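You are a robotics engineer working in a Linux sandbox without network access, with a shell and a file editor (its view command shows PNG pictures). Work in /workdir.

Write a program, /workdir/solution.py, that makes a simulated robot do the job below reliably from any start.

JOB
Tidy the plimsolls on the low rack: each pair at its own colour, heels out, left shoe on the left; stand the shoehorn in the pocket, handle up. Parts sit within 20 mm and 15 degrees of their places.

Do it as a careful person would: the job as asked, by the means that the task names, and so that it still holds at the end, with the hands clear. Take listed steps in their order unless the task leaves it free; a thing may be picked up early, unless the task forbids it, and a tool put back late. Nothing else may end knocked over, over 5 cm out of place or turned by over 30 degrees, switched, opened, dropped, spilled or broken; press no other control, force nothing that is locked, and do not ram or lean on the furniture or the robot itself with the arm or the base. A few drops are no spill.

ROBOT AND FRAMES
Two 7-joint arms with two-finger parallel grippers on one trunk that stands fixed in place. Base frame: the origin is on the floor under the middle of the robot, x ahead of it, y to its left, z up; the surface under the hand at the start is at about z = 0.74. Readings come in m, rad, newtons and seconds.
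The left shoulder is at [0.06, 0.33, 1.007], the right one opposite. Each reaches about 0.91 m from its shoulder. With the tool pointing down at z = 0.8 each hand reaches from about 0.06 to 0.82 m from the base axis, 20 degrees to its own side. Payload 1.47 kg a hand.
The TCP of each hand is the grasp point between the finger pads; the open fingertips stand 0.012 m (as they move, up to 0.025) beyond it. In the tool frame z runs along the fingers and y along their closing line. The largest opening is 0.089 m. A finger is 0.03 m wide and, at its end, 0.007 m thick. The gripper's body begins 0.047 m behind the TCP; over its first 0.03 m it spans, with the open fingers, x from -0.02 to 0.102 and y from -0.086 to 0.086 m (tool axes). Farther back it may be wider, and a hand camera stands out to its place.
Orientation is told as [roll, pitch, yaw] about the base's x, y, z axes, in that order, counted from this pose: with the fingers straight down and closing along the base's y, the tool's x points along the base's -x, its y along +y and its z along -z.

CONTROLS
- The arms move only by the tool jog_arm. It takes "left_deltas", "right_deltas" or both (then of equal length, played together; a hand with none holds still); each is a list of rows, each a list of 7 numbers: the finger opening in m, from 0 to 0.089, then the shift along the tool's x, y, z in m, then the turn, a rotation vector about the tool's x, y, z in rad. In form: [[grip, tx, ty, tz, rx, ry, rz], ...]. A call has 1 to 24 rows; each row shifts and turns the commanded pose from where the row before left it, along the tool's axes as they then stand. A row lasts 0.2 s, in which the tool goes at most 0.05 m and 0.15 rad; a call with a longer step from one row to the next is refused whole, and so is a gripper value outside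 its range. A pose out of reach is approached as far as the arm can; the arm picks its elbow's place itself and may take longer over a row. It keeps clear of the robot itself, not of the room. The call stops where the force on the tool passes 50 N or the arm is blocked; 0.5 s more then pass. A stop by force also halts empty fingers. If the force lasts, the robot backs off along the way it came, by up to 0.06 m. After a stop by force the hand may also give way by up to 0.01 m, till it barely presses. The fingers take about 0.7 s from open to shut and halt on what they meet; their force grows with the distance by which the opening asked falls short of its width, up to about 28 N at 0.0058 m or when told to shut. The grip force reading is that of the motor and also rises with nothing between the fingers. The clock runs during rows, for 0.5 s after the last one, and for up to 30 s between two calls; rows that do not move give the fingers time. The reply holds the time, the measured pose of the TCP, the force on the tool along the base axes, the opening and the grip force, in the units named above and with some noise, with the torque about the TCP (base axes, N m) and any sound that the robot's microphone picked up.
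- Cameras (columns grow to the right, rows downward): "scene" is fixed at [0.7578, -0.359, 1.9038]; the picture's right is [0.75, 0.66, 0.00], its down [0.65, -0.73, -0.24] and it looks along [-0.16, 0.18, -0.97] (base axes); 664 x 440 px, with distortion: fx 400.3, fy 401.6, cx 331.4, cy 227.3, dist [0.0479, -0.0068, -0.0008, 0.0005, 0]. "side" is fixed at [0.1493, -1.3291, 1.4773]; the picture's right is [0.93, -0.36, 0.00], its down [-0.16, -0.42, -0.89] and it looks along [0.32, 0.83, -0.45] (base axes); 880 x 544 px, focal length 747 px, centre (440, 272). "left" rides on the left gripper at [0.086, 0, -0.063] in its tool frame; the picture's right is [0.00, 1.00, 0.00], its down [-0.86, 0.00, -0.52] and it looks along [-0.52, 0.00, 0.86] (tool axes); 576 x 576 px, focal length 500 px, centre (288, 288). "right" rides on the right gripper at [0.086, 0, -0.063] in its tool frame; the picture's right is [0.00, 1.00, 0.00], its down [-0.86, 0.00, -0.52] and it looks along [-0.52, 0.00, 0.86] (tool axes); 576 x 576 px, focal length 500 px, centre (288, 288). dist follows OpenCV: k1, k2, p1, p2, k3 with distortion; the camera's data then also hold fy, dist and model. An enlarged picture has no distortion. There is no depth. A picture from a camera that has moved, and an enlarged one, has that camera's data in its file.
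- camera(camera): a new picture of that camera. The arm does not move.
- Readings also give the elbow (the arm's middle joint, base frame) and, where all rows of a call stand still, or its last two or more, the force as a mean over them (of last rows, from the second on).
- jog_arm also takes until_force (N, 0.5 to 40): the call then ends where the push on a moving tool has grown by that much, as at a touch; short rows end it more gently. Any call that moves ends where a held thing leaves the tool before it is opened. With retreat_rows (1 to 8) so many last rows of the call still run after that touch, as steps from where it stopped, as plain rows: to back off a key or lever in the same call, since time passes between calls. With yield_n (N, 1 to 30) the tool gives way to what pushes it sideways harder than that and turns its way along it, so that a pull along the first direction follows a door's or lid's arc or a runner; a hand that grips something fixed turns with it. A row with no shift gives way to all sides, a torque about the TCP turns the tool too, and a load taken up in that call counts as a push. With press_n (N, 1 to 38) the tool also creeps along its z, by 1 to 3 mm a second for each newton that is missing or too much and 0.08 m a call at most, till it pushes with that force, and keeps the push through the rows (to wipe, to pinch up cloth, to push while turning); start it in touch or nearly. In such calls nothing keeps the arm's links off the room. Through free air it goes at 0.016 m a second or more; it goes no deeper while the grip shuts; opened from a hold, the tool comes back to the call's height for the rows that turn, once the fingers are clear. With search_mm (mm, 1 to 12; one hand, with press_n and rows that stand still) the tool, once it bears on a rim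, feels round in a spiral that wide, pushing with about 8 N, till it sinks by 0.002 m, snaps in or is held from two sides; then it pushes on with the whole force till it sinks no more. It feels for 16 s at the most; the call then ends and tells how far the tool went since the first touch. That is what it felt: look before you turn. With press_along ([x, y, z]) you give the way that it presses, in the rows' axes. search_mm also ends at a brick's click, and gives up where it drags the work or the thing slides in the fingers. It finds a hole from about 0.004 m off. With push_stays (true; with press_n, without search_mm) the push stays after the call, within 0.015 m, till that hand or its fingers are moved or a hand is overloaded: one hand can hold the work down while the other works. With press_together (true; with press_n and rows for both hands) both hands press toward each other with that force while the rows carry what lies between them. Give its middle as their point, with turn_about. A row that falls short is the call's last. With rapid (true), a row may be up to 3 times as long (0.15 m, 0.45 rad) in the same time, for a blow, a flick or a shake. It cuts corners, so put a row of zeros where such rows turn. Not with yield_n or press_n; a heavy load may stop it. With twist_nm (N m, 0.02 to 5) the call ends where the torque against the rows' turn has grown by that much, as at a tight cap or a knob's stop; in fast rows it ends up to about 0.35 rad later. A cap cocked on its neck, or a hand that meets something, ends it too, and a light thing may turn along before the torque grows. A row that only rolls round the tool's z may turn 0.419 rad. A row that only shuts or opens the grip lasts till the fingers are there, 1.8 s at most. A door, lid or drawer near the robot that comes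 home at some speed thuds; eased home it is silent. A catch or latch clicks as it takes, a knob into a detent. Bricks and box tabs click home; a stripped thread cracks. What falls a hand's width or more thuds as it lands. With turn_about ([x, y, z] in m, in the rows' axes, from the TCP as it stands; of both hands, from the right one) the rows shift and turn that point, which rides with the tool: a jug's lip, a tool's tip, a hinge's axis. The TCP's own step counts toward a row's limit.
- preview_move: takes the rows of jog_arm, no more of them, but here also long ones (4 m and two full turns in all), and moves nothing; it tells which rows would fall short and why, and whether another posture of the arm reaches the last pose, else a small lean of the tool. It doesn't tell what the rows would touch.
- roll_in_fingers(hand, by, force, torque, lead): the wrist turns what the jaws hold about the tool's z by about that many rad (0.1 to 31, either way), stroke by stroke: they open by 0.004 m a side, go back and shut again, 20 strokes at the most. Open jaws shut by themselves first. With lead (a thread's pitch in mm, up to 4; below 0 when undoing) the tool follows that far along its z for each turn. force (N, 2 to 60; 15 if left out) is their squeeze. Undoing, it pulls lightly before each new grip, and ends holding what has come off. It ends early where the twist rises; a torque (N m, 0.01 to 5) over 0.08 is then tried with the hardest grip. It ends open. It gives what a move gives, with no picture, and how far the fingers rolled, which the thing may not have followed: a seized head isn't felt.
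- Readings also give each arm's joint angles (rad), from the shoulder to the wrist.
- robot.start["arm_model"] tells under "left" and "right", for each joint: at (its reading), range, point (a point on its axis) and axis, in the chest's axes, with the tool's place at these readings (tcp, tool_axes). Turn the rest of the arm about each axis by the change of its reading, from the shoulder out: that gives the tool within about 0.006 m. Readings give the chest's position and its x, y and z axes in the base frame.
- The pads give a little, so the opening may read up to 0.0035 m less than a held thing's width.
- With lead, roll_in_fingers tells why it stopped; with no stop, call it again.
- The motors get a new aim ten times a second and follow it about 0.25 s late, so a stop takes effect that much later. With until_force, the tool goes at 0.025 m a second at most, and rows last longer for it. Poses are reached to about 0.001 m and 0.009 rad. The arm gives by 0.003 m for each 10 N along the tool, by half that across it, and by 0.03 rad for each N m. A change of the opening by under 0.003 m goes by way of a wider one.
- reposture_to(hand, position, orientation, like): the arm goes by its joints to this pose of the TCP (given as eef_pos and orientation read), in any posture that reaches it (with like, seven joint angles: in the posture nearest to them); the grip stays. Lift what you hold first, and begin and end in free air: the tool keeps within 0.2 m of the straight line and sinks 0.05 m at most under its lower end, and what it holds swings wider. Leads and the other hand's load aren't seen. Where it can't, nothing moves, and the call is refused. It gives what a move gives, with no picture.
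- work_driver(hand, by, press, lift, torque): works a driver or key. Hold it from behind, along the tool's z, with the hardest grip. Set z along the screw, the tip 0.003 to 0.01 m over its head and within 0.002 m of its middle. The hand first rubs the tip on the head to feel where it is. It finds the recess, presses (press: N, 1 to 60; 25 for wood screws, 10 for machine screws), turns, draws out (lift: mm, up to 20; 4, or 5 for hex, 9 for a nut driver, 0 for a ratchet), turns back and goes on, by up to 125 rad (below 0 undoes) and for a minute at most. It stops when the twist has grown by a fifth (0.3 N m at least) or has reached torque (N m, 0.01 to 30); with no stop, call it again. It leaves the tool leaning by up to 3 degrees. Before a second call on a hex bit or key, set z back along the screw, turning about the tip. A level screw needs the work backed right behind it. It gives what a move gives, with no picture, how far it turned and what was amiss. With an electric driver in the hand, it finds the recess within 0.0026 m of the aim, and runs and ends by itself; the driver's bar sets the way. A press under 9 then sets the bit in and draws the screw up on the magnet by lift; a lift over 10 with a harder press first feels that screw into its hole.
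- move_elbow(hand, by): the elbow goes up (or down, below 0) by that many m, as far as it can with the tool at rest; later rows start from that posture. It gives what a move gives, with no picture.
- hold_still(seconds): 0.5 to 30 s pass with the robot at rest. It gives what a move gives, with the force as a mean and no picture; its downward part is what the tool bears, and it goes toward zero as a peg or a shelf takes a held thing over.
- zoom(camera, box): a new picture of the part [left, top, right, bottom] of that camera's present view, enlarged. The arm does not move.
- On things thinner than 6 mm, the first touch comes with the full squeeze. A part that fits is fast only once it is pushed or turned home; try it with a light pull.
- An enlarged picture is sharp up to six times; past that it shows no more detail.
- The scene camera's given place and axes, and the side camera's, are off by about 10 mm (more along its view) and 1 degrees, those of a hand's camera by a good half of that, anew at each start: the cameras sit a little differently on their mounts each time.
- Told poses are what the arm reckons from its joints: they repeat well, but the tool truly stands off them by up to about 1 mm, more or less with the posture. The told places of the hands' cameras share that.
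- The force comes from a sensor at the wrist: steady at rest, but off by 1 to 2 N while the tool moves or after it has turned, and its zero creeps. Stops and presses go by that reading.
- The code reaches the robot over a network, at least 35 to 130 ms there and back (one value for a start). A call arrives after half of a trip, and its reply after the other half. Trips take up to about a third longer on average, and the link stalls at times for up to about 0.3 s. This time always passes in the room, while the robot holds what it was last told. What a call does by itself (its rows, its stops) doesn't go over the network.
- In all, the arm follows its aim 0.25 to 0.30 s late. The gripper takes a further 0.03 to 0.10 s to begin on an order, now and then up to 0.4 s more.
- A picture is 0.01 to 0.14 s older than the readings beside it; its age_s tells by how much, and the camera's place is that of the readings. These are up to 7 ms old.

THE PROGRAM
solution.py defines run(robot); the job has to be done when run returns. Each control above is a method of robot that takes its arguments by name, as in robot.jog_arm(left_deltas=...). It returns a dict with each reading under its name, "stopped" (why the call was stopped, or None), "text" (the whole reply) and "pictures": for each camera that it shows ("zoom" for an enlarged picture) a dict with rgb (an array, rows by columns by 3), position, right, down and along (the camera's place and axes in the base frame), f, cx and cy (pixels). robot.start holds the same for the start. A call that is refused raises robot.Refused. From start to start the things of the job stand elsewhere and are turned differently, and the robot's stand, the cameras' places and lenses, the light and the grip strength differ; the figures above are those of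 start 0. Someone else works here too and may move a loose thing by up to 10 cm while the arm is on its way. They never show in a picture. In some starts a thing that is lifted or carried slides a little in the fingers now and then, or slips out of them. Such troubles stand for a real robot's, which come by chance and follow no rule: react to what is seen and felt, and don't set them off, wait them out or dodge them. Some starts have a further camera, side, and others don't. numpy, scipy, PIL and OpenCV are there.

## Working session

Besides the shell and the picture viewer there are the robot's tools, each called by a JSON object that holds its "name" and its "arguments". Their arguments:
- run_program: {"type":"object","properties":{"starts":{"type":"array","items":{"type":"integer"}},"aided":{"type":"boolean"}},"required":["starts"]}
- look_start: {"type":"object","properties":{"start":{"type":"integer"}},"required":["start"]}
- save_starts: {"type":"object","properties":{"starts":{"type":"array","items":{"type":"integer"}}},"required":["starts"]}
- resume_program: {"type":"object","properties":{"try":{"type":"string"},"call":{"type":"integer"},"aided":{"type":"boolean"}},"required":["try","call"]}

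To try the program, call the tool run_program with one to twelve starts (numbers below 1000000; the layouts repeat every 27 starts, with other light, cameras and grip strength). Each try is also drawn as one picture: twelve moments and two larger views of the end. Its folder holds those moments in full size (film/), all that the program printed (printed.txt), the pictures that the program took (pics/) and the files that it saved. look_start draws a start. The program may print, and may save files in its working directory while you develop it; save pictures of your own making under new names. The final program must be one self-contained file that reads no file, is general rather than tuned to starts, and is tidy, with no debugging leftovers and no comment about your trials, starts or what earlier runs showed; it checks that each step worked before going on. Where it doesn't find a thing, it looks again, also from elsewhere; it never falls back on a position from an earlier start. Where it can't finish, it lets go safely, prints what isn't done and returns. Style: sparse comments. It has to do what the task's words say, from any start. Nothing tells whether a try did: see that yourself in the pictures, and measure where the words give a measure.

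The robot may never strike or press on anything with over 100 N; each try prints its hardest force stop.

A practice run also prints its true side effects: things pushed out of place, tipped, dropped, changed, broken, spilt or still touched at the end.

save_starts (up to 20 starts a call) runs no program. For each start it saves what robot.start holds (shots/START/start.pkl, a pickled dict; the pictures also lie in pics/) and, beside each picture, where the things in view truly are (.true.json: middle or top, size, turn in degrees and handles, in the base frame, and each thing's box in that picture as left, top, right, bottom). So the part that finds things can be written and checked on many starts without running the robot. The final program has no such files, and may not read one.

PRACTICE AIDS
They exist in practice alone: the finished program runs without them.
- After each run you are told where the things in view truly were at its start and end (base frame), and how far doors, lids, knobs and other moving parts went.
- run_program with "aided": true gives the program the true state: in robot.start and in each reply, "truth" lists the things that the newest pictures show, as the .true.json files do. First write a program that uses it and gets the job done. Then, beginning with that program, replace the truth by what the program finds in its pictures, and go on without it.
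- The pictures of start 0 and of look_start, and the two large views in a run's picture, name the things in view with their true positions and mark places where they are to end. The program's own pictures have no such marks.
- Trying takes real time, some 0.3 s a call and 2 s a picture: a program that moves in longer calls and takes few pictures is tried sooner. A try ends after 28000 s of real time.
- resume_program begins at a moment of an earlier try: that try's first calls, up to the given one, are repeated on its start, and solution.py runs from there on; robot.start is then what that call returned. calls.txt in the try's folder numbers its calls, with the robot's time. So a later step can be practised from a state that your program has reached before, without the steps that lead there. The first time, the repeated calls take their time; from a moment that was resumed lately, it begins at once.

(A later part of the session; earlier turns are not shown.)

```bash
cd /workdir && sed -n 288,312p dev/p6.py; cat dev/p0.py dev/p2.py
```

```text
                    cost = grasp.cost + to_pick + to_place + abs(place[3] - pick[3]) / 2
                    cost += 150 * self.failures[thing, arm, grasp.key] + 40 * self.failures[thing, arm]
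                    moves.append(Move(cost, thing, arm, grasp, pick, place, goal))
        return min(moves, key=lambda move: move.cost, default=None)

    def final_move(self, thing, pose):
        """The move that takes a thing from this pose to its place once that is vacant."""
        picks = self.picks(thing, pose, final_grasps(thing))
        if thing is not self.horn:
            home = self.home(thing)
            return self.best_move(thing, picks, home, self.in_the_way(thing, home, 0.002))
        return self.best_move(thing, picks, self.in_pocket(0.004, 0.001))

    def table_move(self, thing, must_lead_on=False):
        """A move to a bare spot of the table, if possible one from which the thing can go to its place."""
        picks = self.picks(thing, thing.pose, any_grasps(thing))
        picks.sort(key=lambda p: p[0].cost + min(cost + 150 * self.failures[thing, arm, p[0].key]
                                                 for cost, arm, _ in p[1]))
        target = apply(self.rack, POCKET) if thing is self.horn else self.home(thing)[:3, 3]
        near_side = local(self.site, apply(self.rack, [BOARD, 0, 0]))[0] < 0
        lane = min(0.20 if near_side or not thing.flat else 0.175, self.depth - 0.04)
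        moves = []
        for along, yaw in grid(np.arange(-0.5, 0.51, 0.05), [90, -90]) if picks else ():
            spot = thing.lying(self.site @ frame([-lane, along, 0], yaw))
            if self.in_the_way(thing, spot, 0.04):
"""Sort the plimsolls on the low rack and stand the shoehorn in its pocket."""
import itertools
from collections import Counter, namedtuple
from contextlib import suppress
from functools import cached_property

import cv2
import numpy as np
from scipy.optimize import least_squares
from scipy.spatial import KDTree
from scipy.spatial.transform import Rotation

TABLE = 0.74
UP = np.array([0.0, 0.0, 1.0])
RNG = np.random.default_rng(0)


class Stuck(Exception):
    """A step could not be done."""


# ---------------------------------------------------------------- geometry

def norm(v):
    return np.linalg.norm(v, axis=-1)


def unit(v):
    return v / (norm(v)[..., None] + 1e-12)


def wrap(degrees):
    return (degrees + 180) % 360 - 180


def heading(v):
    return np.degrees(np.arctan2(v[1], v[0]))


def frame(at=(0, 0, 0), yaw=0, pitch=0, roll=0):
    angles = np.radians([yaw, pitch, roll])
    (cy, cp, cr), (sy, sp, sr) = np.cos(angles), np.sin(angles)
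    return np.array([[cy * cp, cy * sp * sr - sy * cr, cy * sp * cr + sy * sr, at[0]],
                     [sy * cp, sy * sp * sr + cy * cr, sy * sp * cr - cy * sr, at[1]],
                     [-sp, cp * sr, cp * cr, at[2]],
                     [0, 0, 0, 1]])


def apply(pose, points):
    return np.asarray(points) @ pose[:3, :3].T + pose[:3, 3]


def local(pose, points):
    return (np.asarray(points) - pose[:3, 3]) @ pose[:3, :3]


def apart(a, b):
    """Distance in metres and angle in degrees between two poses."""
    cos = (np.sum(a[:3, :3] * b[:3, :3]) - 1) / 2
    return norm(a[:3, 3] - b[:3, 3]), np.degrees(np.arccos(np.clip(cos, -1, 1)))


def within(a, b, metres, degrees):
    distance, angle = apart(a, b)
    return distance < metres and angle < degrees


def tilt(axis):
    return np.degrees(np.arccos(np.clip(axis[2], -1, 1)))


def first(options):
    return next(filter(None, options), None)


def grid(*axes):
    return np.stack(np.meshgrid(*axes, indexing="ij"), -1).reshape(-1, len(axes))


# ---------------------------------------------------------------- shoes and shoehorn

SHOE_LINES = np.array([  # a right shoe in mm: x, middle, half width, top of the sole, top
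    [-87, -84, -78, -68, -55, -25, 0, 25, 42, 58, 72, 82, 88],
    [1, 1, 1, 1, 0, -1, -1, 0, 1.5, 2.5, 3.5, 3.5, 4],
    [6, 14, 21, 26, 27, 26, 28.5, 32, 32, 28.5, 22, 13, 3],
    [16, 16, 16, 16, 16, 16, 15, 13, 12, 12, 13, 14, 14],
    [18, 32, 58, 60, 61, 61, 60, 47, 39, 35, 30, 23, 16]])
HORN_LINES = np.array([  # from the blade's tip to the ring in mm: x, half width, half thickness
    [-87.5, -87, -85, -80, -70, -39, 4, 12, 22, 60, 68, 76, 84, 87.5],
    [2, 7, 12, 15.5, 17, 17.5, 8, 7, 8.5, 10, 8.5, 11.5, 8, 2],
    [0.5, 2, 2.5, 3, 3, 3, 4, 6, 8, 9, 6, 3, 3, 0.5]])
LABELS = {  # middle, rightward and downward side of the label on a shoe
    "L": np.array([[54, -1.8, 35.3], [-0.6, -19.1, 0.8], [-20.2, 1.9, 2.9]]) / 1000,
    "R": np.array([[54, 2.0, 35.4], [-0.2, -20.3, 0.2], [-20.3, -1.8, 3.5]]) / 1000,
}


class Thing:
    """A loose thing: rings of surface points, the tint of each, and where it was last seen."""

    def __init__(self, name, colour, rings, paint):
        self.name, self.colour = name, colour
        round_ring = np.roll(rings, -1, 1) - np.roll(rings, 1, 1)
        self.normals = unit(np.cross(round_ring, np.gradient(rings, axis=0))).reshape(-1, 3)
        self.points = rings.reshape(-1, 3) / 1000
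        self.paint = paint.ravel()
        self.middle = (self.points.min(0) + self.points.max(0)) / 2
        self.pose = None
        self.grip = None  # its pose in the tool's frame while it is held
        self.lost, self.flat = True, False
        self.fell = False  # it came to rest without being set down
        self.hemmed = False  # neighbours are being taken away for it
        self.misses = 0
        self.placings = 0

    def cloud(self):
        return apply(self.pose, self.points)

    def centre(self):
        return apply(self.pose, self.middle)

    def found(self, pose, flat):
        self.pose, self.flat, self.lost = pose, flat, False

    def rolled(self, pose, roll):
        """That pose rolled about the thing's length, with its lowest point as low as before."""
        turned = pose @ frame(self.middle, roll=roll) @ frame(-self.middle)
        return frame(UP * (apply(pose, self.points)[:, 2].min() - apply(turned, self.points)[:, 2].min())) @ turned


class Shoe(Thing):
    def __init__(self, colour, side):
        self.side = side
        x = np.r_[-87, -84:-77:2, -73:83:5, 85, 88][:, None]
        middle, half, sole, top = (np.interp(x, SHOE_LINES[0], line) for line in SHOE_LINES[1:])
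        across = np.array([0.17, 0.5, 0.82, 0.98, 1, 1, 0.92, 0.91, 0.88, 0.82, 0.72, 0.57, 0.37, 0.13])
        rise = np.array([-1, -1, -1, -0.8, -0.5, -0.2, 0.08, 0.25, 0.42, 0.58, 0.73, 0.86, 0.95, 1])
        across, rise = np.r_[across, -across[::-1]], np.r_[rise, rise[::-1]]
        y = half * across
        z = sole + rise * np.where(rise > 0, top - sole, sole)
        z = np.minimum(z, np.interp(x, [-76, -55, -30, -25], [58, 47, 51, 61]))
        x = x + 0 * y
        paint = np.select(
            [rise + 0 * x == -1, rise + 0 * x < 0,
             (x > -71) & (x < -29) & (abs(y) < 12),
             (x > 44) & (x < 64) & (abs(y) < 10),
             (x > -8) & (x < 36) & (abs(y) < 14) | (x > -8) & (x < 18) & (z > 24) | (x < -74) & (abs(y) < 7)],
            ["gum", "white", "dark", "mixed", "mixed"], colour)
        y = y + (middle if side == "R" else -middle)
        super().__init__(f"{colour} {side} plimsoll", colour, np.stack([x, y, z], -1), paint)

    def lying(self, spot):
        return spot

    def matched(self, pose):
        self.found(pose, flat=False)

    def release_rolls(self):
        """Rolls at which it may be let go, with their costs; from under 70 degrees it rights itself."""
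        rolls = [0] if self.flat else [0, 40, -40, 62, -62, 110, -110, 135, -135]
        return {roll: 3 * abs(roll) + 1000 * (abs(roll) > 70) for roll in rolls}

    def pose_from(self, view, letter, level):
        """Its pose if it stands flat at that level, and how badly the label's shape fits that."""
        middle, right, down = LABELS[self.side]
        at = view.on_plane(letter.at, UP * (level + middle[2]))
        ends = letter.at + np.array([letter.span.T, -letter.span.T]) / 2
        normal = UP
        for _ in range(3):
            sides = np.subtract(*view.on_plane(ends, at, normal))
            turn = (sides[:, :2] @ [1, 1j] / (np.array([right, down])[:, :2] @ [1, 1j])) @ [1, 2]
            pose = frame(at, np.angle(turn, deg=True))
            normal = pose[:3, :3] @ unit(np.cross(down, right))
        return pose @ frame(-middle), norm(sides @ pose[:3, :3] - [right, down]).max() / norm(down)


class Horn(Thing):
    def __init__(self):
        x = np.r_[-87.5, -87, -85, -80:85:5, 85, 87.5][:, None]
        half, thick = (np.interp(x, HORN_LINES[0], line) for line in HORN_LINES[1:])
        angle = np.radians(np.arange(0, 360, 20))
        angle = np.arctan2(np.sqrt(thick) * np.sin(angle), np.sqrt(half) * np.cos(angle))
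        rings = np.stack([x + 0 * angle, half * np.cos(angle), thick * np.sin(angle)], -1)
        super().__init__("shoehorn", "glossy purple", rings, np.full(angle.shape, "glossy purple"))
        self.widths = None

    def measure(self, view):
        """Note its outline as it lies on the table between the fingers."""
        self.widths = HORN_LINES[0] / 1000, HORN_LINES[1] / 500
        edges = blade_edges(view, view.maps["red"] < 100)
        if edges is not None:
            along, widths = blade_widths(view, edges, self.pose)
            plausible = abs(widths - np.interp(along, *self.widths)) < 0.008
            if plausible.mean() > 0.8:
                self.widths = along[plausible], widths[plausible]

    def regauge(self, view, hand):
        """Correct its grip where the outline shows that it has slid between the pads."""
        edges = blade_edges(view, view.maps["purple"] > 127)
        if edges is None:
            return False

        def slid(s):
            return self.grip @ frame([0.055 + s[0], 0, s[1]], pitch=s[2]) @ frame([-0.055, 0, 0])

        def errors(s):
            along, widths = blade_widths(view, edges, hand @ slid(s))
            return np.r_[widths * (1 + s[3]) - np.interp(along, *self.widths), [s[1] / 20, s[3] / 500] * 20]

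        fit = min((least_squares(errors, [0, 0, pitch, 0], x_scale=[0.001, 0.001, 1, 0.01],
                                 loss="soft_l1", f_scale=0.0003) for pitch in (0, -20, 20)), key=lambda f: f.cost)
        if np.median(abs(fit.fun)) > 0.001:
            return False
        if norm(apply(slid(fit.x), self.points[0]) - apply(self.grip, self.points[0])) > 0.0055:
            self.grip = slid(fit.x)
        return True

    def lying(self, spot):
        return spot @ frame([0, 0, 0.007], pitch=-2)

    def matched(self, pose):
        flat = pose[2, 3] < TABLE + 0.014 and abs(tilt(pose[:, 0]) - 88) < 8 and abs(pose[2, 2]) > 0.5
        self.found(self.lying(frame([*pose[:2, 3], TABLE], heading(pose[:, 0]))) if flat else pose, flat)

    def release_rolls(self):
        return {0: 0} if self.flat else {0: 0, 180: 0, 55: 150, -55: 150, 125: 150, -125: 150}


def blade_edges(view, mask):
    """Left and right edge of the shoehorn between the fingers, in each row of the picture above them."""
    mask = mask[:345]
    middle = 200 + int(np.convolve(mask[150:, 200:376].sum(0), np.hanning(60), "same").argmax())
    left, right = np.argmin(mask[:, middle::-1], 1), np.argmin(mask[:, middle:], 1)
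    rows = np.flatnonzero(np.minimum(left, right) > 10)
    if len(rows) < 60:
        return None
    rough = np.stack([np.c_[middle - left[rows], rows], np.c_[middle + right[rows], rows]])
    offsets = np.arange(-3, 4)
    steps = norm(np.diff([np.float32(sample(view.rgb, rough + [d, 0])) for d in offsets], axis=0)) ** 2 + 0.1
    return rough + np.tensordot(offsets[1:] - 0.5, steps / steps.sum(0), 1)[..., None] * [1, 0]


def blade_widths(view, edges, pose):
    """Places along a shoehorn in that pose, and how wide it seems at each."""
    left, right = local(pose, view.on_plane(edges, pose[:3, 3], pose[:3, 2]))
    return (left + right)[:, 0] / 2, abs(left - right)[:, 1]


class Matcher:
    """Finds the pose in which a thing best explains some views.

    `decoys` are point clouds of other things of the same colour; they count as unknown.
    `part` picks the points of the thing that are not hidden.
    """

    def __init__(self, thing, views, decoys=(), part=slice(None)):
        self.thing, self.views = thing, views
        paints, layer = np.unique(thing.paint, return_inverse=True)
        self.surface = np.float32(thing.points - thing.middle)[part], np.float32(thing.normals)[part], layer[part]
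        self.atlases, self.traces = [], []
        for view in views:
            maps = dict(view.maps)
            maps["gum"] = np.uint8(0.9 * cv2.add(maps["orange"], maps["yellow"]) * self.dull(view))
            cap = np.full_like(maps["gum"], 255)
            for cloud in decoys:
                if view.shows(cloud).any():
                    cv2.fillConvexPoly(cap, cv2.convexHull(np.int32(view.pixels(cloud).clip(-3000, 3000))), 90)
            maps[thing.colour] = np.minimum(maps[thing.colour], cap)
            maps["mixed"] = cv2.add(maps[thing.colour], maps["white"])
            self.atlases.append(np.vstack([np.pad(maps[p], 2, constant_values=90) for p in paints]))
            trace = np.max([maps[p] for p in paints if p in (thing.colour, "gum")], 0)
            self.traces.append(cv2.GaussianBlur(trace, (0, 0), 7))

    @staticmethod
    def dull(view):
        light = view.rgb.max(2)
        return light < 0.85 * np.percentile(light, 80)

    def likeness(self, turns, centres, every=1, rim=0.0025):
        points, normals, layer = (values[::every] for values in self.surface)
        total = 0
        for view, atlas in zip(self.views, self.atlases):
            eye = np.einsum("nij,ni->nj", turns, view.at - centres)
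            facing = (eye @ normals.T - (points * normals).sum(1)) / norm(eye)[:, None]
            axes, origin = np.float32(view.axes.T @ turns), np.float32((centres - view.at) @ view.axes)
            height, width = view.rgb.shape[:2]

            def shade(offset):
                x, y, z = (axes @ (points + offset * normals).T + origin[..., None]).transpose(1, 0, 2)
                scale = np.float32(view.focal[0]) / np.maximum(z, 0.01)
                columns = np.clip(x * scale + float(view.centre[0]) + 2, 0, width + 3)
                rows = np.clip(y * scale + float(view.centre[1]) + 2, 0, height + 3)
                return cv2.remap(atlas, columns, rows + np.float32(layer * (height + 4)), cv2.INTER_LINEAR) / 255

            front = np.clip(3 * facing, 0, 1)
            edge = np.clip(1 - abs(facing) / 0.4, 0, 1)
            total += 0.7 * (front * shade(0)).sum(1) / (front.sum(1) + 1)
            total += 0.3 * (edge * (shade(-rim) - shade(rim))).sum(1) / (edge.sum(1) + 1)
        sunk = TABLE - 0.004 - (turns[:, 2] @ points.T).min(1) - centres[:, 2]
        return total / len(self.views) - 10 * np.maximum(sunk, 0)

    def scores(self, poses, rim=0.0025):
        poses = np.array(poses)
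        return self.likeness(poses[:, :3, :3], poses[:, :3] @ np.r_[self.thing.middle, 1], rim=rim)

    def climb(self, turns, centres, stages):
        for keep, children, spread, every in stages:
            best = np.argsort(-self.likeness(turns, centres, every))[:keep]
            turns, centres = turns[best], centres[best]
            for _ in range(4):
                steps = RNG.normal(size=(len(turns), children, 6)) * spread
                steps[:, 0] = 0
                twist = Rotation.from_rotvec(steps[..., 3:].reshape(-1, 3) * [35, 15, 15]).as_matrix()
                turns = np.repeat(turns, children, 0) @ twist
                centres = (centres[:, None] + steps[..., :3]).reshape(-1, 3)
                scores = self.likeness(turns, centres, every, 0.001 + spread / 2).reshape(-1, children)
                best = scores.argmax(1) + children * np.arange(len(scores))
                turns, centres = turns[best], centres[best]
        best = scores.max(1).argmax()
        pose = frame(centres[best])
        pose[:3, :3] = turns[best]
        return pose @ frame(-self.thing.middle), scores.max()

    def refine(self, pose):
        return self.climb(np.repeat(pose[None, :3, :3], 3, 0), np.tile(apply(pose, self.thing.middle), (3, 1)),
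                          [(3, 50, 0.004, 1), (2, 60, 0.002, 1), (1, 100, 0.001, 1), (1, 100, 0.0004, 1)])

    def search(self, near):
        reach = np.arange(-0.25, 0.25, 0.01)
        spots = grid(near[0] + reach, near[1] + reach, TABLE + np.arange(0.008, 0.18, 0.012))
        trace = np.mean([sample(t, v.pixels(spots).reshape(len(reach), -1, 2), 50).ravel()
                         for v, t in zip(self.views, self.traces)], 0)
        odds = (trace + 1) ** 8
        centres = RNG.choice(spots, 5000, p=odds / odds.sum())
        angles = RNG.uniform(-180, 180, (5000, 3)) * [1, 0.5, 1]
        angles[:, 1:] *= RNG.uniform(0.1, 1, (5000, 2))
        turns = Rotation.from_euler("ZYX", angles, degrees=True).as_matrix()
        pose, _ = self.climb(turns, centres, [(200, 8, 0.012, 9), (60, 16, 0.008, 5), (16, 30, 0.004, 3),
                                              (6, 40, 0.002, 1)])
        return max((self.refine(self.thing.rolled(pose, roll)) for roll in (0, 90)), key=lambda fit: fit[1])
```

```bash
cd /workdir && cat dev/p3.py dev/p4.py dev/p5.py
```

```text
# ---------------------------------------------------------------- the rack
# Its frame lies on the table under the middle of the bars, with x toward the board of cards.

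BARS = 0.045
BOARD = 0.100
CARD_PITCH = 0.172
CARD_LETTER = np.array([0.0332, 0.109])  # size and height
POCKET = np.array([0.0, -0.5487, 0.075])
POCKET_FLOOR = 0.011
HOOP = np.array([0.527, 0.119])  # distance from the middle and height
SLOTS = {"L": 0.0395, "R": -0.0395}


def card_middle(index):
    return (2.5 - index) * CARD_PITCH


def rack_cloud():
    along = np.arange(-0.535, 0.536, 0.005)
    arc = np.radians(np.arange(0, 181, 3))
    parts = [grid([0.100, 0.106], along[3:-3], [0.06, 0.08, 0.1, 0.115, 0.132]),
             grid([-0.093, -0.068, -0.024, 0.021, 0.065], along, [0.045]),
             grid(np.arange(-0.093, 0.104, 0.005), [-0.535, -0.52, 0.52, 0.535], [0.025, 0.049]),
             grid(np.arange(-0.024, 0.025, 0.004), [-0.0115, 0.0115], [-0.04, -0.02, 0]) + POCKET]
    for end, (out, side) in itertools.product((-HOOP[0], HOOP[0]), ((0.0065, 0), (0, 0.0065), (0, -0.0065))):
        parts.append(np.stack([0.005 + (0.092 + out) * np.cos(arc), end + side + 0 * arc,
                               0.047 + (HOOP[1] - 0.047 + out) * np.sin(arc)], -1))
    return np.vstack(parts)


def rough_rack(view):
    """The row of shoes as seen from afar; x points away from the robot."""
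    xs, ys = np.arange(0.1, 1.1, 0.01), np.arange(-1.1, 1.1, 0.01)
    found = []
    for yaw in range(-30, 31):
        pixels = view.pixels(apply(frame(yaw=yaw), grid(xs, ys, [TABLE + 0.07]))).reshape(len(xs), -1, 2)
        flat = {name: np.float32(sample(view.maps[name], pixels, 0)) / 255 for name in (*COLOURS, "red")}
        inner = {name: cv2.boxFilter(m, -1, (105, 19), normalize=False) for name, m in flat.items()}
        outer = cv2.boxFilter(flat["red"], -1, (125, 29), normalize=False) - inner["red"]
        score = sum(np.minimum(inner[c] / 60, 1) for c in COLOURS) / 6 + outer / 1630 - inner["red"] / 1995
        i, j = np.unravel_index(score.argmax(), score.shape)
        found.append((score.max(), frame(yaw=yaw) @ frame([xs[i], ys[j], TABLE])))
    return max(found, key=lambda f: f[0])


def letter_level(view, letter):
    """The height of a letter on a card or on a shoe that stands on the rack, else None."""
    at = view.on_plane(letter.at + np.outer([0.5, -0.5], letter.span[:, 0]), UP * (TABLE + CARD_LETTER[1]))
    size = norm(at[0] - at[1]) / CARD_LETTER[0]
    if abs(size - 1) < 0.15 and letter.paper in COLOURS:
        return CARD_LETTER[1]
    if 0.45 < size < 0.62 and letter.paper == "white":
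        return BARS + LABELS[letter.side][0, 2]
    return None


def landmarks(views):
    """Sightings of the letters, grouped by letter."""
    groups = {}
    for view in views:
        for letter in view.letters:
            level = letter_level(view, letter)
            if level:
                colour = letter.paper if level == CARD_LETTER[1] else letter.around
                groups.setdefault((level, colour, letter.side), []).append((view, letter))
    return groups


def calibrate(views):
    """The camera offset with which all views agree on where the letters are, or None."""
    groups = {key: seen for key, seen in landmarks(views).items() if len(seen) > 1}
    if sum(map(len, groups.values())) < 16:
        return None

    def scatter(x):
        for view in views:
            view.remount(x[:6])
        out = [x * [0.02, 0.02, 0.02, 0.015, 0.015, 0.015, 0.3]]
        for (level, _, _), seen in groups.items():
            spots = np.array([view.on_plane(letter.at, UP * (TABLE + level + x[6])) for view, letter in seen])
            out.append(np.ravel(spots - np.roll(spots, 1, 0)))
        return np.concatenate(out)

    x = least_squares(scatter, np.zeros(7), loss="soft_l1", f_scale=0.001, x_scale=0.01).x
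    x = least_squares(scatter, x, loss="cauchy", f_scale=0.0007, x_scale=0.01).x
    return x[:6] if np.percentile(abs(scatter(x)), 80) < 0.0015 else None


def read_cards(views, order=None):
    """The rack's pose and the colours of its cards from left to right, or None."""
    seen = [(view.on_plane(letter.at + np.outer([0, 0.5, -0.5], letter.span[:, 0]), UP * (TABLE + level)),
             colour, side)
            for (level, colour, side), group in landmarks(views).items() if level == CARD_LETTER[1]
            for view, letter in group]
    needed = 4 if order else len(COLOURS)
    if len({colour for _, colour, _ in seen}) < needed:
        return None
    leftward = unit(np.median([at[2] - at[1] for at, _, _ in seen], 0))
    order = order or sorted(COLOURS, key=lambda c: -np.median([at[0] @ leftward for at, k, _ in seen if k == c]))
    spots = np.array([at[0] for at, _, _ in seen])
    places = np.array([[BOARD, card_middle(order.index(colour)) + SLOTS[side], 0] for _, colour, side in seen])

    def errors(x):
        return (apply(frame([x[0], x[1], TABLE], x[2]), places) - spots)[:, :2].ravel()

    x = least_squares(errors, [*spots.mean(0)[:2], heading(leftward) - 90]).x
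    x = least_squares(errors, x, loss="soft_l1", f_scale=0.001).x
    fitting = [colour for (_, colour, _), error in zip(seen, norm(errors(x).reshape(-1, 2))) if error < 0.006]
    if len(set(fitting)) < needed or len(fitting) < 0.75 * len(seen):
        return None
    return frame([x[0], x[1], TABLE], x[2]), order


def find_pocket(view, rack, expected):
    """The middle of the pocket's dark rim, in the rack's frame, or None."""
    shifts = grid(np.arange(-0.012, 0.012, 0.0005), np.arange(-0.008, 0.008, 0.0005), [0])
    outward = np.sign(expected[1])

    def darkness(grow):
        rim = np.vstack([grid(np.linspace(-0.02, 0.02, 12), [outward * (0.0115 + grow)], [0]),
                         grid([-0.0235 - grow, 0.0235 + grow], outward * np.linspace(-0.002, 0.009, 6), [0])])
        pixels = view.pixels(apply(rack, expected + shifts[:, None] + rim))
        return 1 - sample(view.maps["red"], pixels).mean(1) / 255

    contrast = darkness(-0.0007) + darkness(-0.002) - darkness(0.0007) - darkness(0.002)
    return expected + shifts[contrast.argmax()] if contrast.max() > 1 else None


def table_depth(views, site):
    """How far the bare table reaches from the rack's middle line toward the robot."""
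    depths = np.arange(0.17, 0.30, 0.002)
    spots = apply(site, grid(-depths, np.arange(-0.4, 0.4, 0.02), [0]))
    bare = np.max([sample(v.maps["red"], v.pixels(spots).reshape(len(depths), -1, 2), 0) for v in views], 0).mean(1)
    return depths[np.argmax(np.r_[bare[:-1] < 0.4 * bare[0], True])]


def purple_patches(view, site):
    """Middles of patches on the table that may be the shoehorn."""
    xs, ys = np.arange(-0.35, 0.15, 0.004), np.arange(-0.8, 0.8, 0.004)
    flat = sample(view.maps["purple"], view.pixels(apply(site, grid(xs, ys, [0.008]))).reshape(len(xs), -1, 2), 0)
    _, _, boxes, middles = cv2.connectedComponentsWithStats(np.uint8(flat > 150))
    return [apply(site, [xs[int(row)], ys[int(column)], 0.008])
            for box, (column, row) in zip(boxes[1:], middles[1:]) if 50 < box[4] < 450]


# ---------------------------------------------------------------- the arms
# A stance is [x, y, z, yaw, pitch, roll] of a tool; its yaw is unwrapped as the wrist is wound.

DOWN = np.diag([-1.0, 1.0, -1.0, 1.0])
LENS = np.array([0.086, 0.0, -0.063])
GAZE = np.array([-0.517, 0.0, 0.856])
WIDE = 0.089
STRETCH = 0.635


class Slipped(Exception):
    """The held thing has left the hand."""


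def tool(stance):
    return frame(stance[:3], *stance[3:]) @ DOWN


def stance_of(pose, yaw_near=0):
    yaw, pitch, roll = Rotation.from_matrix((pose @ DOWN)[:3, :3]).as_euler("ZYX", degrees=True)
    return np.array([*pose[:3, 3], yaw_near + wrap(yaw - yaw_near), pitch, roll])


def shifted(stance, by):
    return stance + np.r_[by, 0, 0, 0]


def raised(stance, height):
    return shifted(stance, UP * max(height - stance[2], 0))


def way_out(pose):
    """The steepest direction that keeps the fingers in their own planes."""
    return unit(UP - pose[2, 1] * pose[:3, 1])


def backed(stance, distance):
    return shifted(stance, distance * way_out(tool(stance)))


def hand_boxes(opening):
    """Boxes round the +y half of the fingers, their links, the camera and the wrist, in the tool's frame."""
    tip, y = np.interp(opening, [0.032, 0.068, WIDE], [0.0246, 0.019, 0.012]), opening / 2
    knuckle = 0.0555 + 0.355 * opening
    return np.array([[[-0.0155, y, tip - 0.040], [0.0155, y + 0.007, tip]],
                     [[-0.009, y, tip - 0.040], [0.009, y + 0.0125, tip - 0.010]],
                     [[-0.016, y - 0.002, tip - 0.052], [0.016, y + 0.020, tip - 0.040]],
                     [[-0.016, y, tip - 0.066], [0.016, knuckle - 0.012, tip - 0.052]],
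                     [[-0.020, 0, -0.080], [0.020, knuckle, tip - 0.066]],
                     [[0, 0, -0.130], [0.104, 0.045, -0.055]],
                     [[-0.060, 0, -0.320], [0.060, 0.055, -0.080]]])


def hand_corners(pose, opening):
    boxes = hand_boxes(opening)
    corners = np.where(grid(*[[0, 1]] * 3), boxes[:, 1:], boxes[:, :1]).reshape(-1, 3)
    return apply(pose, np.vstack([corners, corners * [1, -1, 1]]))


def box_gaps(boxes, points):
    points = np.where([False, True, False], abs(points), points)[:, None]
    return np.maximum(boxes[:, 0] - points, points - boxes[:, 1]).max(2).min(1)


def hand_gap(pose, opening, cloud):
    points = local(pose, cloud)
    near = (abs(points[:, 1]) < 0.11) & (abs(points[:, 0]) < 0.12) & (points[:, 2] < 0.04)
    return box_gaps(hand_boxes(opening), points[near]).min(initial=0.02)


def steps_between(a, b, step):
    d = b - a
    count = int(np.ceil(max(1, norm(d[:3]) / step, np.radians(norm(d[3:5]) + abs(d[5])) / 0.145)))
    return list(np.linspace(a, b, count + 1)[1:])


class Arm:
    def __init__(self, robot, name):
        self.robot, self.name = robot, name
        self.side = 1 if name == "left" else -1
        self.shoulder = np.array([0.06, 0.33 * self.side, 1.007])
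        self.rest = np.array([0.30, 0.50 * self.side, 1.06])
        self.mount = np.zeros(6)
        self.opening = WIDE
        self.held = self.view = None
        self.read(robot.start)

    def read(self, reply):
        self.joints = np.array(reply[self.name + "_joint angles"])
        self.width = reply[self.name + "_width"]
        stance = np.r_[reply[self.name + "_eef_pos"], np.degrees(reply[self.name + "_orientation"])[::-1]]
        self.stance = stance_of(tool(stance), self.azimuth(tool(stance)) + 180 + self.side * np.degrees(self.joints[6]))

    def wrist(self, pose):
        return pose[:3, 3] - 0.247 * pose[:3, 2] - self.shoulder

    def azimuth(self, pose):
        return heading(self.wrist(pose))

    def stretch(self, pose):
        wrist = self.wrist(pose) @ pose[:3, :3]
        return np.hypot(wrist[2], norm(wrist[:2]) - 0.076)

    def windings(self, pose):
        """The stances in which the last joint can give this pose, each with a cost."""
        for twist in (90, 270):
            stance = stance_of(pose, self.azimuth(pose) + twist)
            wound = stance[3] - self.azimuth(pose) - 180
            excess = max(abs(wound) - 175, 0) * (1 if wound * self.side < 0 else 2)
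            if excess < 25 and (wound < 0) == (twist < 180):
                yield 4 * excess, stance

    def rows(self, path):
        poses = [tool(stance) for stance in path]
        moves = [np.linalg.inv(a) @ b for a, b in zip(poses, poses[1:])]
        return {self.name + "_deltas": [[self.opening, *m[:3, 3].tolist(),
                                         *Rotation.from_matrix(m[:3, :3]).as_rotvec().tolist()] for m in moves]}

    def path(self, way, step):
        path = [self.stance]
        for stance in way:
            path += steps_between(path[-1], stance, step)
        return path

    def jog(self, path, **limits):
        reply = self.robot.jog_arm(**self.rows(path), **limits)
        self.read(reply)
        if self.held and ("left the tool" in (reply["stopped"] or "") or self.width < 0.004):
            raise Slipped
        return not reply["stopped"] and within(tool(self.stance), tool(path[-1]), 0.008, 3)

    def move(self, *way, step=0.048, **limits):
        """Go through these stances; tells whether the last one was reached."""
        path = self.path(way, step)
        return all(self.jog(path[i:i + 25], **limits) for i in range(0, len(path) - 1, 24))

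    def can_move(self, way):
        path = self.path(way, 0.048)
        picks = np.unique(np.linspace(0, len(path) - 1, 25).round().astype(int))
        try:
            reply = self.robot.preview_move(**self.rows([path[i] for i in picks]))
        except self.robot.Refused:
            return True
        return not any("fall short" in key for key in reply)

    def fingers(self, opening, rows=1):
        self.opening = float(opening)
        self.jog([self.stance] * (rows + 1))

    def look(self):
        self.view = View(self.robot.camera(camera=self.name)["pictures"][self.name], self.mount)
        return self.view

    def sees(self, view, points):
        """Which points show in its picture, past the fingers."""
        hand, fingers = tool(self.stance), hand_boxes(self.width)[:4]
        sights = np.linspace(local(hand, points), local(hand, view.at), 20)
        return view.shows(points, 10) & np.all([box_gaps(fingers, s) > 0.002 for s in sights], 0)

    def cramped(self):
        return abs(self.joints[2]) > 0.9

    def straighten(self):
        """Take the resting place with the elbow upright."""
        azimuth = heading(self.rest - self.shoulder)
        wound = np.clip(self.joints[6], -2.2, 2.2)
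        yaw = np.radians(wrap(azimuth + 180 + self.side * np.degrees(wound)))
        try:
            self.read(self.robot.reposture_to(
                hand=self.name, position=self.rest.tolist(), orientation=[0.0, 0.0, float(yaw)],
                like=[-float(np.radians(abs(azimuth))), -0.4, 0.0, 2.2, 0.0, 1.35, float(wound)]))
        except self.robot.Refused:
            self.read(self.robot.move_elbow(hand=self.name, by=0.2))


# ---------------------------------------------------------------- grasps

Grasp = namedtuple("Grasp", "key cost opening pose settled")
Move = namedtuple("Move", "cost thing arm grasp pick place goal")


def shoe_grasp(cost, opening, at, yaw, lean, roll):
    """A pinch round `at`; squeezed, the shoe settles with its sides or its sole nearly flat on a pad."""
    def pose(angle):
        return frame(at, roll=angle) @ frame(yaw=yaw, pitch=lean) @ DOWN
    square = 90 * round(roll / 90)
    return Grasp((*at, yaw, lean, roll), cost, opening, pose(roll), pose(np.clip(roll, square - 13, square + 13)))


def horn_grasp(cost, opening, x, yaw, lean, roll):
    height = 0.024 * np.cos(np.radians(lean)) + 0.0155 * np.sin(np.radians(abs(lean))) - 0.0055

    def pose(angle):
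        return frame(roll=angle) @ frame([x, 0, height], yaw, lean) @ DOWN
    square = 90 * round(roll / 90)
    return Grasp((x, yaw, lean, roll), cost, opening, pose(roll), pose((roll + square) / 2))


def final_grasps(thing):
    """Grasps with which a thing that lies flat can go straight to its place."""
    if isinstance(thing, Horn):
        return [horn_grasp(4 * abs(lean - 48), opening, 0.058, 0, lean, 0)
                for lean, opening in ((48, 0.04), (54, 0.034), (42, 0.034))]
    y = 0.0025 if thing.side == "L" else -0.0025
    holds = [(0, 0.064, (-0.014, y, 0.042), 0), (60, 0.060, (-0.003, y, 0.052), 0),
             (30, 0.060, (-0.012, y - 0.002, 0.045), 8), (30, 0.060, (-0.012, y + 0.002, 0.045), -8)]
    return [shoe_grasp(cost + 3 * abs(lean - 8), opening, at, 180, lean, roll)
            for lean in (8, 0, 18, -8, 28, -16) for cost, opening, at, roll in holds]


def any_grasps(thing):
    """Grasps with which a thing can be brought to the table, however it lies."""
    if isinstance(thing, Horn):
        return [horn_grasp(abs(lean) + 4 * abs(skew) + yaw / 6 + 1000 * (x - 0.032), 0.029 if skew else 0.036,
                           x, yaw, lean, square + skew)
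                for x in (0.032, 0.055) for yaw in (0, 180) for lean in (0, 25, -25, 50)
                for square in (0, 90, 180, 270) for skew in (0, 12, -12, 22, -22, 35, -35)]
    grasps = final_grasps(thing) if thing.flat else []
    for roll, x, yaw, lean in itertools.product(range(-180, 180, 15), (-0.014, -0.045), (180, 0), (5, 30, -20)):
        skew = abs(roll - 90 * round(roll / 90))
        cost = 100 + 3 * skew + abs(roll) + 40 * (yaw == 0) + 60 * (x < -0.02) + abs(lean)
        if abs(roll) <= 30:
            at = x, -0.012 * np.sin(np.radians(roll)), 0.044
            grasps.append(shoe_grasp(cost, 0.068 + skew / 4000, at, yaw, lean, roll))
        elif skew <= 30:
            at = x, -0.008 * np.sin(np.radians(roll)), 0.029
            grasps.append(shoe_grasp(cost, 0.082, at, yaw, lean, roll))
    return grasps
```

```bash
cd /workdir && cat dev/p1.py dev/dbg.py dev/x2.py dev/g7.py dev/h1.py dev/env.py
```

```text
# ---------------------------------------------------------------- pictures

COLOURS = ("yellow", "blue", "pink", "green", "orange", "white")
TINTS = {  # hue in degrees, saturation
    "yellow": (57, 0.68), "blue": (215, 0.70), "pink": (322, 0.33), "green": (140, 0.62),
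    "orange": (29, 0.72), "white": (170, 0.07), "red": (358, 0.58), "purple": (265, 0.58),
    "steel": (222, 0.32),
}
GLYPHS = {  # outlines in percent of the label
    "L": [[(34.5, 8), (51.3, 8), (51.3, 78), (68.5, 78), (68.5, 92), (34.5, 92)]],
    "R": [[(30.3, 8), (59, 8), (67, 12), (70.5, 23), (69.5, 42), (62.5, 48), (69, 54), (70, 62),
           (70, 92), (53.7, 92), (53.5, 56), (46.8, 53), (46.8, 92), (30.3, 92)],
          [(46.8, 22.5), (54.4, 24), (54.4, 38), (46.8, 39.5)]],
}
Letter = namedtuple("Letter", "side at span paper around")


def chroma(hue, saturation):
    return np.stack([saturation * np.cos(np.radians(hue)), saturation * np.sin(np.radians(hue))], -1)


def hue_and_saturation(rgb):
    return cv2.split(cv2.cvtColor(np.float32(rgb), cv2.COLOR_RGB2HSV))[:2]


def tints(rgb):
    """Soft membership of each pixel in each of the TINTS."""
    centres = np.float32([chroma(*t) for t in TINTS.values()])
    near = 2 * np.tensordot(centres, chroma(*hue_and_saturation(rgb)), (1, 2))
    near -= (centres ** 2).sum(1)[:, None, None]
    weights = np.exp(np.maximum(near - near.max(0), -0.3) / 0.015)
    return dict(zip(TINTS, weights / weights.sum(0)))


def sample(image, pixels, outside=None):
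    edge = cv2.BORDER_REPLICATE if outside is None else cv2.BORDER_CONSTANT
    return cv2.remap(image, np.float32(pixels), None, cv2.INTER_LINEAR,
                     borderMode=edge, borderValue=outside or 0)


def blob_frame(mask):
    """Affine map from a round blob of unit spread to this one."""
    m = cv2.moments(mask)
    spread, axes = np.linalg.eigh(np.array([[m["mu20"], m["mu11"]], [m["mu11"], m["mu02"]]]) / m["m00"])
    out = np.eye(3)
    out[:2, :2] = axes * np.sqrt(np.maximum(spread, 0.01)) @ axes.T
    out[:2, 2] = m["m10"] / m["m00"], m["m01"] / m["m00"]
    return out


class Glyph:
    def __init__(self, side):
        ink = np.zeros((400, 400), np.uint8)
        cv2.fillPoly(ink, [np.int32(np.array(o) * 4) for o in GLYPHS[side]], 1)
        ink = cv2.resize(np.float32(ink[10:-10, 50:-50]), (30, 38), interpolation=cv2.INTER_AREA)
        self.side = side
        self.tile = cv2.GaussianBlur(1 - ink, (0, 0), 0.7)
        back = np.linalg.inv(blob_frame(ink))
        self.turns = np.array([frame(yaw=a)[:3, :3] @ back for a in range(0, 360, 10)])
        spots = grid(range(0, 30, 2), range(0, 38, 2), [1])
        self.spots = spots @ self.turns.transpose(0, 2, 1)
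        shades = self.tile[spots[:, 1], spots[:, 0]]
        self.shades = unit(shades - shades.mean())

    def match(self, patch, blob):
        shades = sample(patch, self.spots @ blob[:2].T)
        likeness = unit(shades - shades.mean(1, keepdims=True)) @ self.shades
        if likeness.max() < 0.85:
            return None
        warp = np.float32(blob @ self.turns[likeness.argmax()])[:2]
        try:
            likeness, warp = cv2.findTransformECC(self.tile, patch, warp, cv2.MOTION_AFFINE,
                                                  (3, 30, 1e-4), None, 1)
        except cv2.error:
            return None
        return (likeness, self.side, warp @ [14.5, 18.5, 1], warp[:, :2] * 40) if likeness > 0.93 else None


ALPHABET = [Glyph(side) for side in GLYPHS]


class View:
    """A picture with its camera; `mount` is the camera's offset from its told place."""

    def __init__(self, picture, mount=np.zeros(6)):
        self.rgb = np.ascontiguousarray(picture["rgb"])
        self.focal = np.array([picture["f"], picture.get("fy", picture["f"])])
        self.centre = np.array([picture["cx"], picture["cy"]]) - 0.5
        self.bend = picture.get("dist")
        u, _, vt = np.linalg.svd(np.array([picture["right"], picture["down"], picture["along"]]).T)
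        self.told = u @ vt, np.array(picture["position"])
        self.remount(mount)

    def remount(self, mount):
        axes, at = self.told
        self.at = at + axes @ mount[:3]
        self.axes = axes @ Rotation.from_rotvec(mount[3:]).as_matrix()

    def pixels(self, points):
        seen = (np.asarray(points) - self.at) @ self.axes
        flat = seen[..., :2] / np.maximum(seen[..., 2:], 1e-3)
        if self.bend is not None:
            r2 = np.minimum((flat ** 2).sum(-1, keepdims=True), 1.5)
            flat = flat * (1 + self.bend[0] * r2 + self.bend[1] * r2 ** 2)
        return flat * self.focal + self.centre

    def shows(self, points, margin=0):
        pixels = self.pixels(points)
        return np.all((pixels >= margin) & (pixels < np.array(self.rgb.shape[1::-1]) - margin), -1)

    def rays(self, pixels):
        flat = (np.asarray(pixels) - self.centre) / self.focal
        return unit(flat @ self.axes[:, :2].T + self.axes[:, 2])

    def on_plane(self, pixels, point, normal=UP):
        rays = self.rays(pixels)
        return self.at + rays * ((point - self.at) @ normal / (rays @ normal))[..., None]

    def colour_at(self, pixels):
        seen = chroma(*hue_and_saturation(np.median(sample(self.rgb, pixels[None]), 1, keepdims=True)))[0, 0]
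        return min(COLOURS, key=lambda name: norm(seen - chroma(*TINTS[name])))

    @cached_property
    def maps(self):
        rgb = cv2.GaussianBlur(self.rgb, (0, 0), 0.8)
        maps = tints(rgb)
        grey = maps["white"] + maps["steel"]
        light = rgb.max(2) / np.float32(np.percentile(rgb.max(2), 80))
        maps["dark"] = np.clip((0.30 + 0.25 * grey - light) / 0.15, 0, 1)
        maps["white"] = maps["white"] * (1 - maps["dark"])
        hue, saturation = hue_and_saturation(rgb)
        glare = (abs(hue - 252) < 18) & (saturation > 0.15) & (light > 0.8) & (cv2.blur(maps["purple"], (41, 41)) > 0.1)
        maps["glossy purple"] = np.maximum(maps["purple"], glare)
        return {name: np.uint8(255 * m) for name, m in maps.items()}

    @cached_property
    def letters(self):
        grey = cv2.GaussianBlur(np.float32(self.rgb.max(2)), (0, 0), 0.6)
        paper = cv2.morphologyEx(grey, cv2.MORPH_CLOSE, np.ones((31, 31)))
        _, blobs, boxes, _ = cv2.connectedComponentsWithStats(np.uint8((grey < 0.62 * paper) & (paper > 45)))
        found = []
        for i, (x, y, w, h, area) in enumerate(boxes):
            if not 35 < area < 9000 or max(w, h) > 190:
                continue
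            corner = max(x - 30, 0), max(y - 30, 0)
            window = slice(corner[1], y + h + 30), slice(corner[0], x + w + 30)
            blob = blob_frame(np.uint8(blobs[window] == i))
            if np.linalg.cond(blob[:2, :2]) > 7 or not 6 < area / np.linalg.det(blob) < 12.3:
                continue
            matches = [m for m in (glyph.match(grey[window], blob) for glyph in ALPHABET) if m]
            if matches:
                _, side, at, span = max(matches, key=lambda m: m[0])
                at = at + corner
                found.append(Letter(side, at, span,
                                    self.colour_at(at + grid([-0.34, 0.34], [-0.3, -0.1, 0.1, 0.3]) @ span.T),
                                    self.colour_at(at + grid([-0.63, 0, 0.63], [-0.7, -0.6, 0.6, 0.7]) @ span.T)))
        return found




# ================= practice-only tracing
import time as _time, traceback as _tb
np.set_printoptions(precision=3, suppress=True, linewidth=220)
_F = open("trace.txt", "w"); _T0 = _time.time(); _S = dict(t=0, n=0, truth=None); _EV = []
INJECT = 0; _RN = np.random.default_rng()
def _log(*a): print("%5.0f #%d" % (_S["t"], _S["n"]), *a, file=_F, flush=True)
def _ev(*a): _log("!!", *a); _EV.append("#%d " % _S["n"] + " ".join(map(str, a)))
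def _p(P): return "None" if P is None else "%s y%.0f t%.0f" % (P[:3, 3].round(3), heading(P[:, 0]), tilt(P[:, 2]))
def _true(thing):
    c = [t for t in _S["truth"] or [] if t["name"] == ("shoehorn" if thing.name == "shoehorn" else thing.colour + " plimsoll")]
    if not c or thing.pose is None: return str([(t["centre"], t["yaw"], t["tilt"]) for t in c])
    t = min(c, key=lambda t: norm(t["centre"] - thing.centre()))
    return "true %s y%s t%s d%s" % (t["centre"], t["yaw"], t["tilt"], ((thing.centre() - t["centre"]) * 1000).round())
class _R:
    def __init__(s, r): s.r = r; s.start = r.start; s.Refused = r.Refused
    def __getattr__(s, n):
        def f(**k):
            key = "left_deltas" if "left_deltas" in k else "right_deltas"
            if INJECT and n == "jog_arm" and k[key][0][0] == 0 and len(k[key]) > 2 and "until_force" not in k and _RN.random() < INJECT and not _S.get("busy"):
                _S["busy"] = 1; rows = k[key][:_RN.integers(1, len(k[key]) + 1)]; _ev("INJECT", len(rows), len(k[key])); _N["inject"] += 1
                f(**{key: rows}); f(**{key: [[.06] + [0] * 6] * 6}); r = f(**{key: [[.001] + [0] * 6]}); _S["busy"] = 0
                return r
            _S["n"] += 1
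            try: r = getattr(s.r, n)(**k)
            except s.Refused as e: _ev("REFUSED", n, str(e)[:150]); raise
            _S["t"] = r.get("time", _S["t"])
            if n == "camera": _S["truth"] = r.get("truth"); return r
            x = {a: b for a, b in r.items() if "short" in a or "reach" in a}
            if n == "preview_move":
                if any("fall short" in a for a in x): _ev("preview", str(list(x.values()))[:110]); _log(r["text"][:600])
                return r
            h = k.get("hand") or ("left" if "left_deltas" in k else "right")
            if x: _ev("short", str(list(x.values()))[:110])
            _log("   ", n[:4], h[0], len(k.get(h + "_deltas", [])), np.array(r[h + "_eef_pos"]), np.degrees(r[h + "_orientation"])[::-1].round(), "j", np.round(r[h + "_joint angles"], 1), "w", r[h + "_width"], "F", r[h + "_force"], (r["stopped"] or "")[:90])
            if r["stopped"] and "as was asked" not in r["stopped"]: _ev("STOP", r["stopped"][:90])
            return r
        return f
def _wrap(cls, name, after=None, before=None):
    f = getattr(cls, name)
    def g(self, *a, **k):
        if before: before(self, *a)
        r = f(self, *a, **k)
        if after: after(self, r, *a)
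        return r
    setattr(cls, name, g)
_N = Counter()
def _mv(j, m):
    _N["moves"] += 1
    _log("MOVE", m.thing.name, m.arm.name, np.array(m.grasp.key), "cost %.0f" % m.cost, _p(np.linalg.inv(j.site) @ m.thing.pose), "->", _p(np.linalg.inv(j.site) @ m.goal), "real %.0f" % (_time.time() - _T0))
_wrap(Job, "perform", before=_mv)
_wrap(Arm, "straighten", before=lambda a: _N.update(["straighten"]))
_wrap(Job, "survey", after=lambda j, r: _log("SURVEY", _p(j.rack), j.order, "depth", j.depth, [(a.mount * 1000).round(1) for a in j.arms], "lost", [t.name for t in j.things if t.lost]))
_wrap(Job, "find", after=lambda j, r, t, *a: (_log if t is j.horn and r and t.flat else _ev)("find", t.name, r, "flat" if t.flat else "askew", _p(None if t.pose is None else np.linalg.inv(j.site) @ t.pose), _true(t)[-22:]))
_wrap(Matcher, "search", after=lambda m, r, n: _log("  search", m.thing.name, n, _p(r[0]), round(r[1], 2)))
_wrap(Matcher, "scores", after=lambda m, r, n: _S.update(sc="mid %.2f max %.2f@%d" % (r[len(r) // 2], r.max(), r.argmax())) or len(r) > 500 and _log("   scores", _S["sc"]))
_wrap(Job, "confirm", before=lambda *a: _S.update(sc="label"), after=lambda j, r, t, a: (_log if r else _ev)("  confirm", t.name, r, _true(t), _S["sc"]))
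_wrap(Job, "pick_up", after=lambda j, r, m: r or _ev("pick failed", m.thing.name))
_wrap(Job, "set_down", after=lambda j, r, m: (_log if r and (m.thing is j.horn or not m.thing.lost and within(m.goal, m.thing.pose, .007, 5)) else _ev)("  set", m.thing.name, r, "lost" * int(m.thing.lost), _p(np.linalg.inv(m.goal) @ m.thing.pose), _true(m.thing)[-22:]))
def _sl(j, r, s, a):
    P = s.pose; s.pose = tool(a.stance) @ s.grip; (_ev if abs(r) > .005 or r == 0 else _log)("  slide", s.name, round(r * 1000, 1), _true(s)[-28:]); s.pose = P
_wrap(Job, "slide_of", after=_sl)
def _rg(h, r, v, hand):
    P = h.pose; h.pose = hand @ h.grip; d = np.linalg.inv(_S["grip"]) @ h.grip
    (_log if r and within(d, np.eye(4), .001, .5) else _ev)("  regauge", r, _p(d), _true(h)); h.pose = P
_wrap(Horn, "regauge", before=lambda h, *a: _S.update(grip=h.grip), after=_rg)
_wrap(Job, "blade_in_pocket", after=lambda j, r, v: (_log if r else _ev)("  blade in", r))
_wrap(Job, "check_horn", after=lambda j, r: (_log if j.horn_stands else _ev)("  horn stands", j.horn_stands, _true(j.horn)))
_wrap(Job, "locate_pocket", after=lambda j, r: _log("  pocket", j.pocket * 1000))
_wrap(Job, "inspect", after=lambda j, r: (_log if r else _ev)("INSPECT", r))
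_run = run
def run(robot):
    try: _run(_R(robot))
    except Exception: print(_tb.format_exc()[-900:]); _log(_tb.format_exc())
    print(dict(_N), "real %.0f" % (_time.time() - _T0), "events", len(_EV))


def _hs():
    t = [t for t in _S["truth"] if t["name"] == "shoehorn"]
    if not t: return "?"
    t = t[0]; d = (local(_J[0].rack, t["centre"]) - _J[0].pocket) * 1000
    return "x%.0f y%.0f tw%.0f t%d" % (d[0], d[1], (t["yaw"] - heading(_J[0].rack[:, 0])) % 180 - 90, t["tilt"])
_J = []
_wrap(Job, "ease_off", before=lambda *a: _S.update(ease=1), after=lambda *a: _S.update(ease=0))
_wrap(Arm, "look", after=lambda *a: _S.get("ease") and _log("REL", _hs()))
_wrap(Job, "check_horn", after=lambda *a: _log("REL end", _hs()))
def _work(j):
    _J.append(j); j.survey(); j.stand_horn()
Job.work = _work
Job.finish = lambda j: None
# planner dry run on the true layouts
from env import *
class Rb: pass
def mk(s):
    r=Rb(); r.start=pickle.load(open(f'/workdir/shots/{s}/start.pkl','rb')); tr=json.load(open(f'/workdir/shots/{s}/pics/000_scene.true.json'))['things']
    j=Job(r); j.set_rack(true_rack(tr)); j.order=list(COLOURS); j.depth=.24
    for i,t in enumerate([t for t in tr if t['name'].endswith('plimsoll')]): j.shoes[t['name'].split()[0],'LR'[i%2]].found(frame([*t['centre'][:2],.785],t['yaw']),True)
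    import glob
    h=[t for f in glob.glob(f'/workdir/shots/{s}/pics/*true.json') for t in json.load(open(f))['things'] if t['name']=='shoehorn']
    if h: j.horn.matched(frame(h[0]['centre'],h[0]['yaw']))
    return j
if __name__=='__main__':
  for s in map(int,sys.argv[1:]):
    j=mk(s); t0=time.time(); out=[]; cs=[]
    for n in range(40):
        m=j.next_shoe_move()
        if not m: break
        m.thing.pose=m.goal; j.active=m.arm; out.append(m.arm.name[0]+('_' if m.goal[2,3]<.76 else '')); cs.append(m.cost)
    print(s,n,all(map(j.at_home,j.shoes.values())),''.join(out),round(max(cs)),round(time.time()-t0),end=' horn ')
    h=j.horn
    if h.pose is None: print(); continue
    print(local(j.site,h.pose[:3,3])[:2].round(3),round(heading(h.pose[:,0])),end=' ')
    for n in range(4):
        m=j.final_move(h,h.pose)
        if m: print('final',m.arm.name,m.grasp.key,round(m.cost)); break
        m=j.table_move(h)
        if not m: print('NONE'); break
        h.pose=m.goal; print('relay',m.arm.name,m.grasp.key,round(m.cost),local(j.site,h.pose[:3,3])[:2].round(2),round(heading(h.pose[:,0])),end=' ')
from g7 import *
def solved(s):
    j=mk(s)
    for t in j.shoes.values(): t.found(j.home(t),True)
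    j.horn.found(j.in_pocket(0,0),False)
    return j
if __name__=='__main__':
  for s,at,yaw,rolls in ((11,[.004,.452,.085],158,(129,-129)),(25,[-.009,-.148,.072],-171,(109,-109))):
    for roll in rolls:
      for clear in (0,1):
        j=solved(s); t=j.shoes['pink','L']; t.found(j.site@frame(at,yaw,0,roll),False)
        if s==11: j.shoes['yellow','L'].pose=j.site@frame([-.175,.3,0],-90)
        nb=j.in_the_way(t,t.pose,.04)
        if clear:
            for n in nb: n.pose=None
        p=j.picks(t,t.pose,any_grasps(t)); m=j.table_move(t)
        print(s,roll,local(j.site,t.centre()),[n.name for n in nb],'clear',clear,len(p),m and (m.grasp.key,round(m.cost),tilt(m.goal[:,2]).round()))
import sys,time,json; sys.path.insert(0,'/workdir/dev')
from ld import *
exec(''.join(open(f'/workdir/dev/p{i}.py').read() for i in range(7)))
np.set_printoptions(precision=4,suppress=True,linewidth=200)
def true_rack(tr):
    rk=[t for t in tr if 'low' in t['name']][0]; sh=[t for t in tr if t['name'].endswith('plimsoll')]
    d=np.subtract(sh[4]['centre'],sh[6]['centre']); return frame([*rk['centre'][:2],.74],heading(d)-90.15)@frame([-.007,.0115,0])
def draw(v,thing,pose):
    im=v.rgb.copy(); P=apply(pose,thing.points); n=thing.normals@pose[:3,:3].T; f=(unit(v.at-P)*n).sum(1)
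    for (x,y),ff,p in zip(v.pixels(P),f,thing.paint):
        if ff>-.05: cv2.circle(im,(int(round(x)),int(round(y))),1,dict(white=(255,0,0),dark=(0,255,255),gum=(255,255,0),mixed=(0,0,0)).get(p,(255,255,255)),-1)
    return im
import glob,os
def picfile(run,n):
    calls=[int(l.split()[0]) for l in open(f'/workdir/runs/{run}/calls.txt') if l.split()[3] in('camera','zoom')]
    fs=sorted((f for f in glob.glob(f'/workdir/runs/{run}/pics/*.png') if not os.path.basename(f).startswith('000')),key=lambda f:int(os.path.basename(f).split('_')[0]))
    assert len(fs)==len(calls),(len(fs),len(calls))
    return fs[max(i for i,c in enumerate(calls) if c<=n)]
def pic(run,n):
    f=picfile(run,n); d=json.load(open(f[:-3]+'json')); d['rgb']=cv2.imread(f)[...,::-1].copy(); return d
import re
def nums(s): return np.array([float(x) for x in re.findall(r'-?\d+\.?\d*(?:e-?\+?\d+)?',s)])
class FakeArm(Arm):
    def __init__(s): pass
def replay(run):
    """yields (n,line,arm,view getter)"""
    arm=FakeArm(); mounts=None
    for l in open(f'/workdir/runs/{run}/trace.txt'):
        m=re.match(r' *\d+ #(\d+) (.*)',l)
        if not m: continue
        n,l=int(m[1]),m[2]
        if l.startswith('SURVEY'): mounts=dict(zip('lr',nums(l[l.index('[array'):l.index('lost')]).reshape(2,6)/1000))
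        m=re.match(r' +(jog_|repo) (.) \d+ (\[.*?\]) (\[.*?\]) j .* w (\S+)',l)
        if m: arm=FakeArm(); arm.stance=np.r_[nums(m[3]),nums(m[4])]; arm.width=float(m[5]); arm.mount=mounts[m[2]] if mounts else np.zeros(6)
        yield n,l,arm,(lambda n=n,arm=arm:View(pic(run,n),arm.mount))
```

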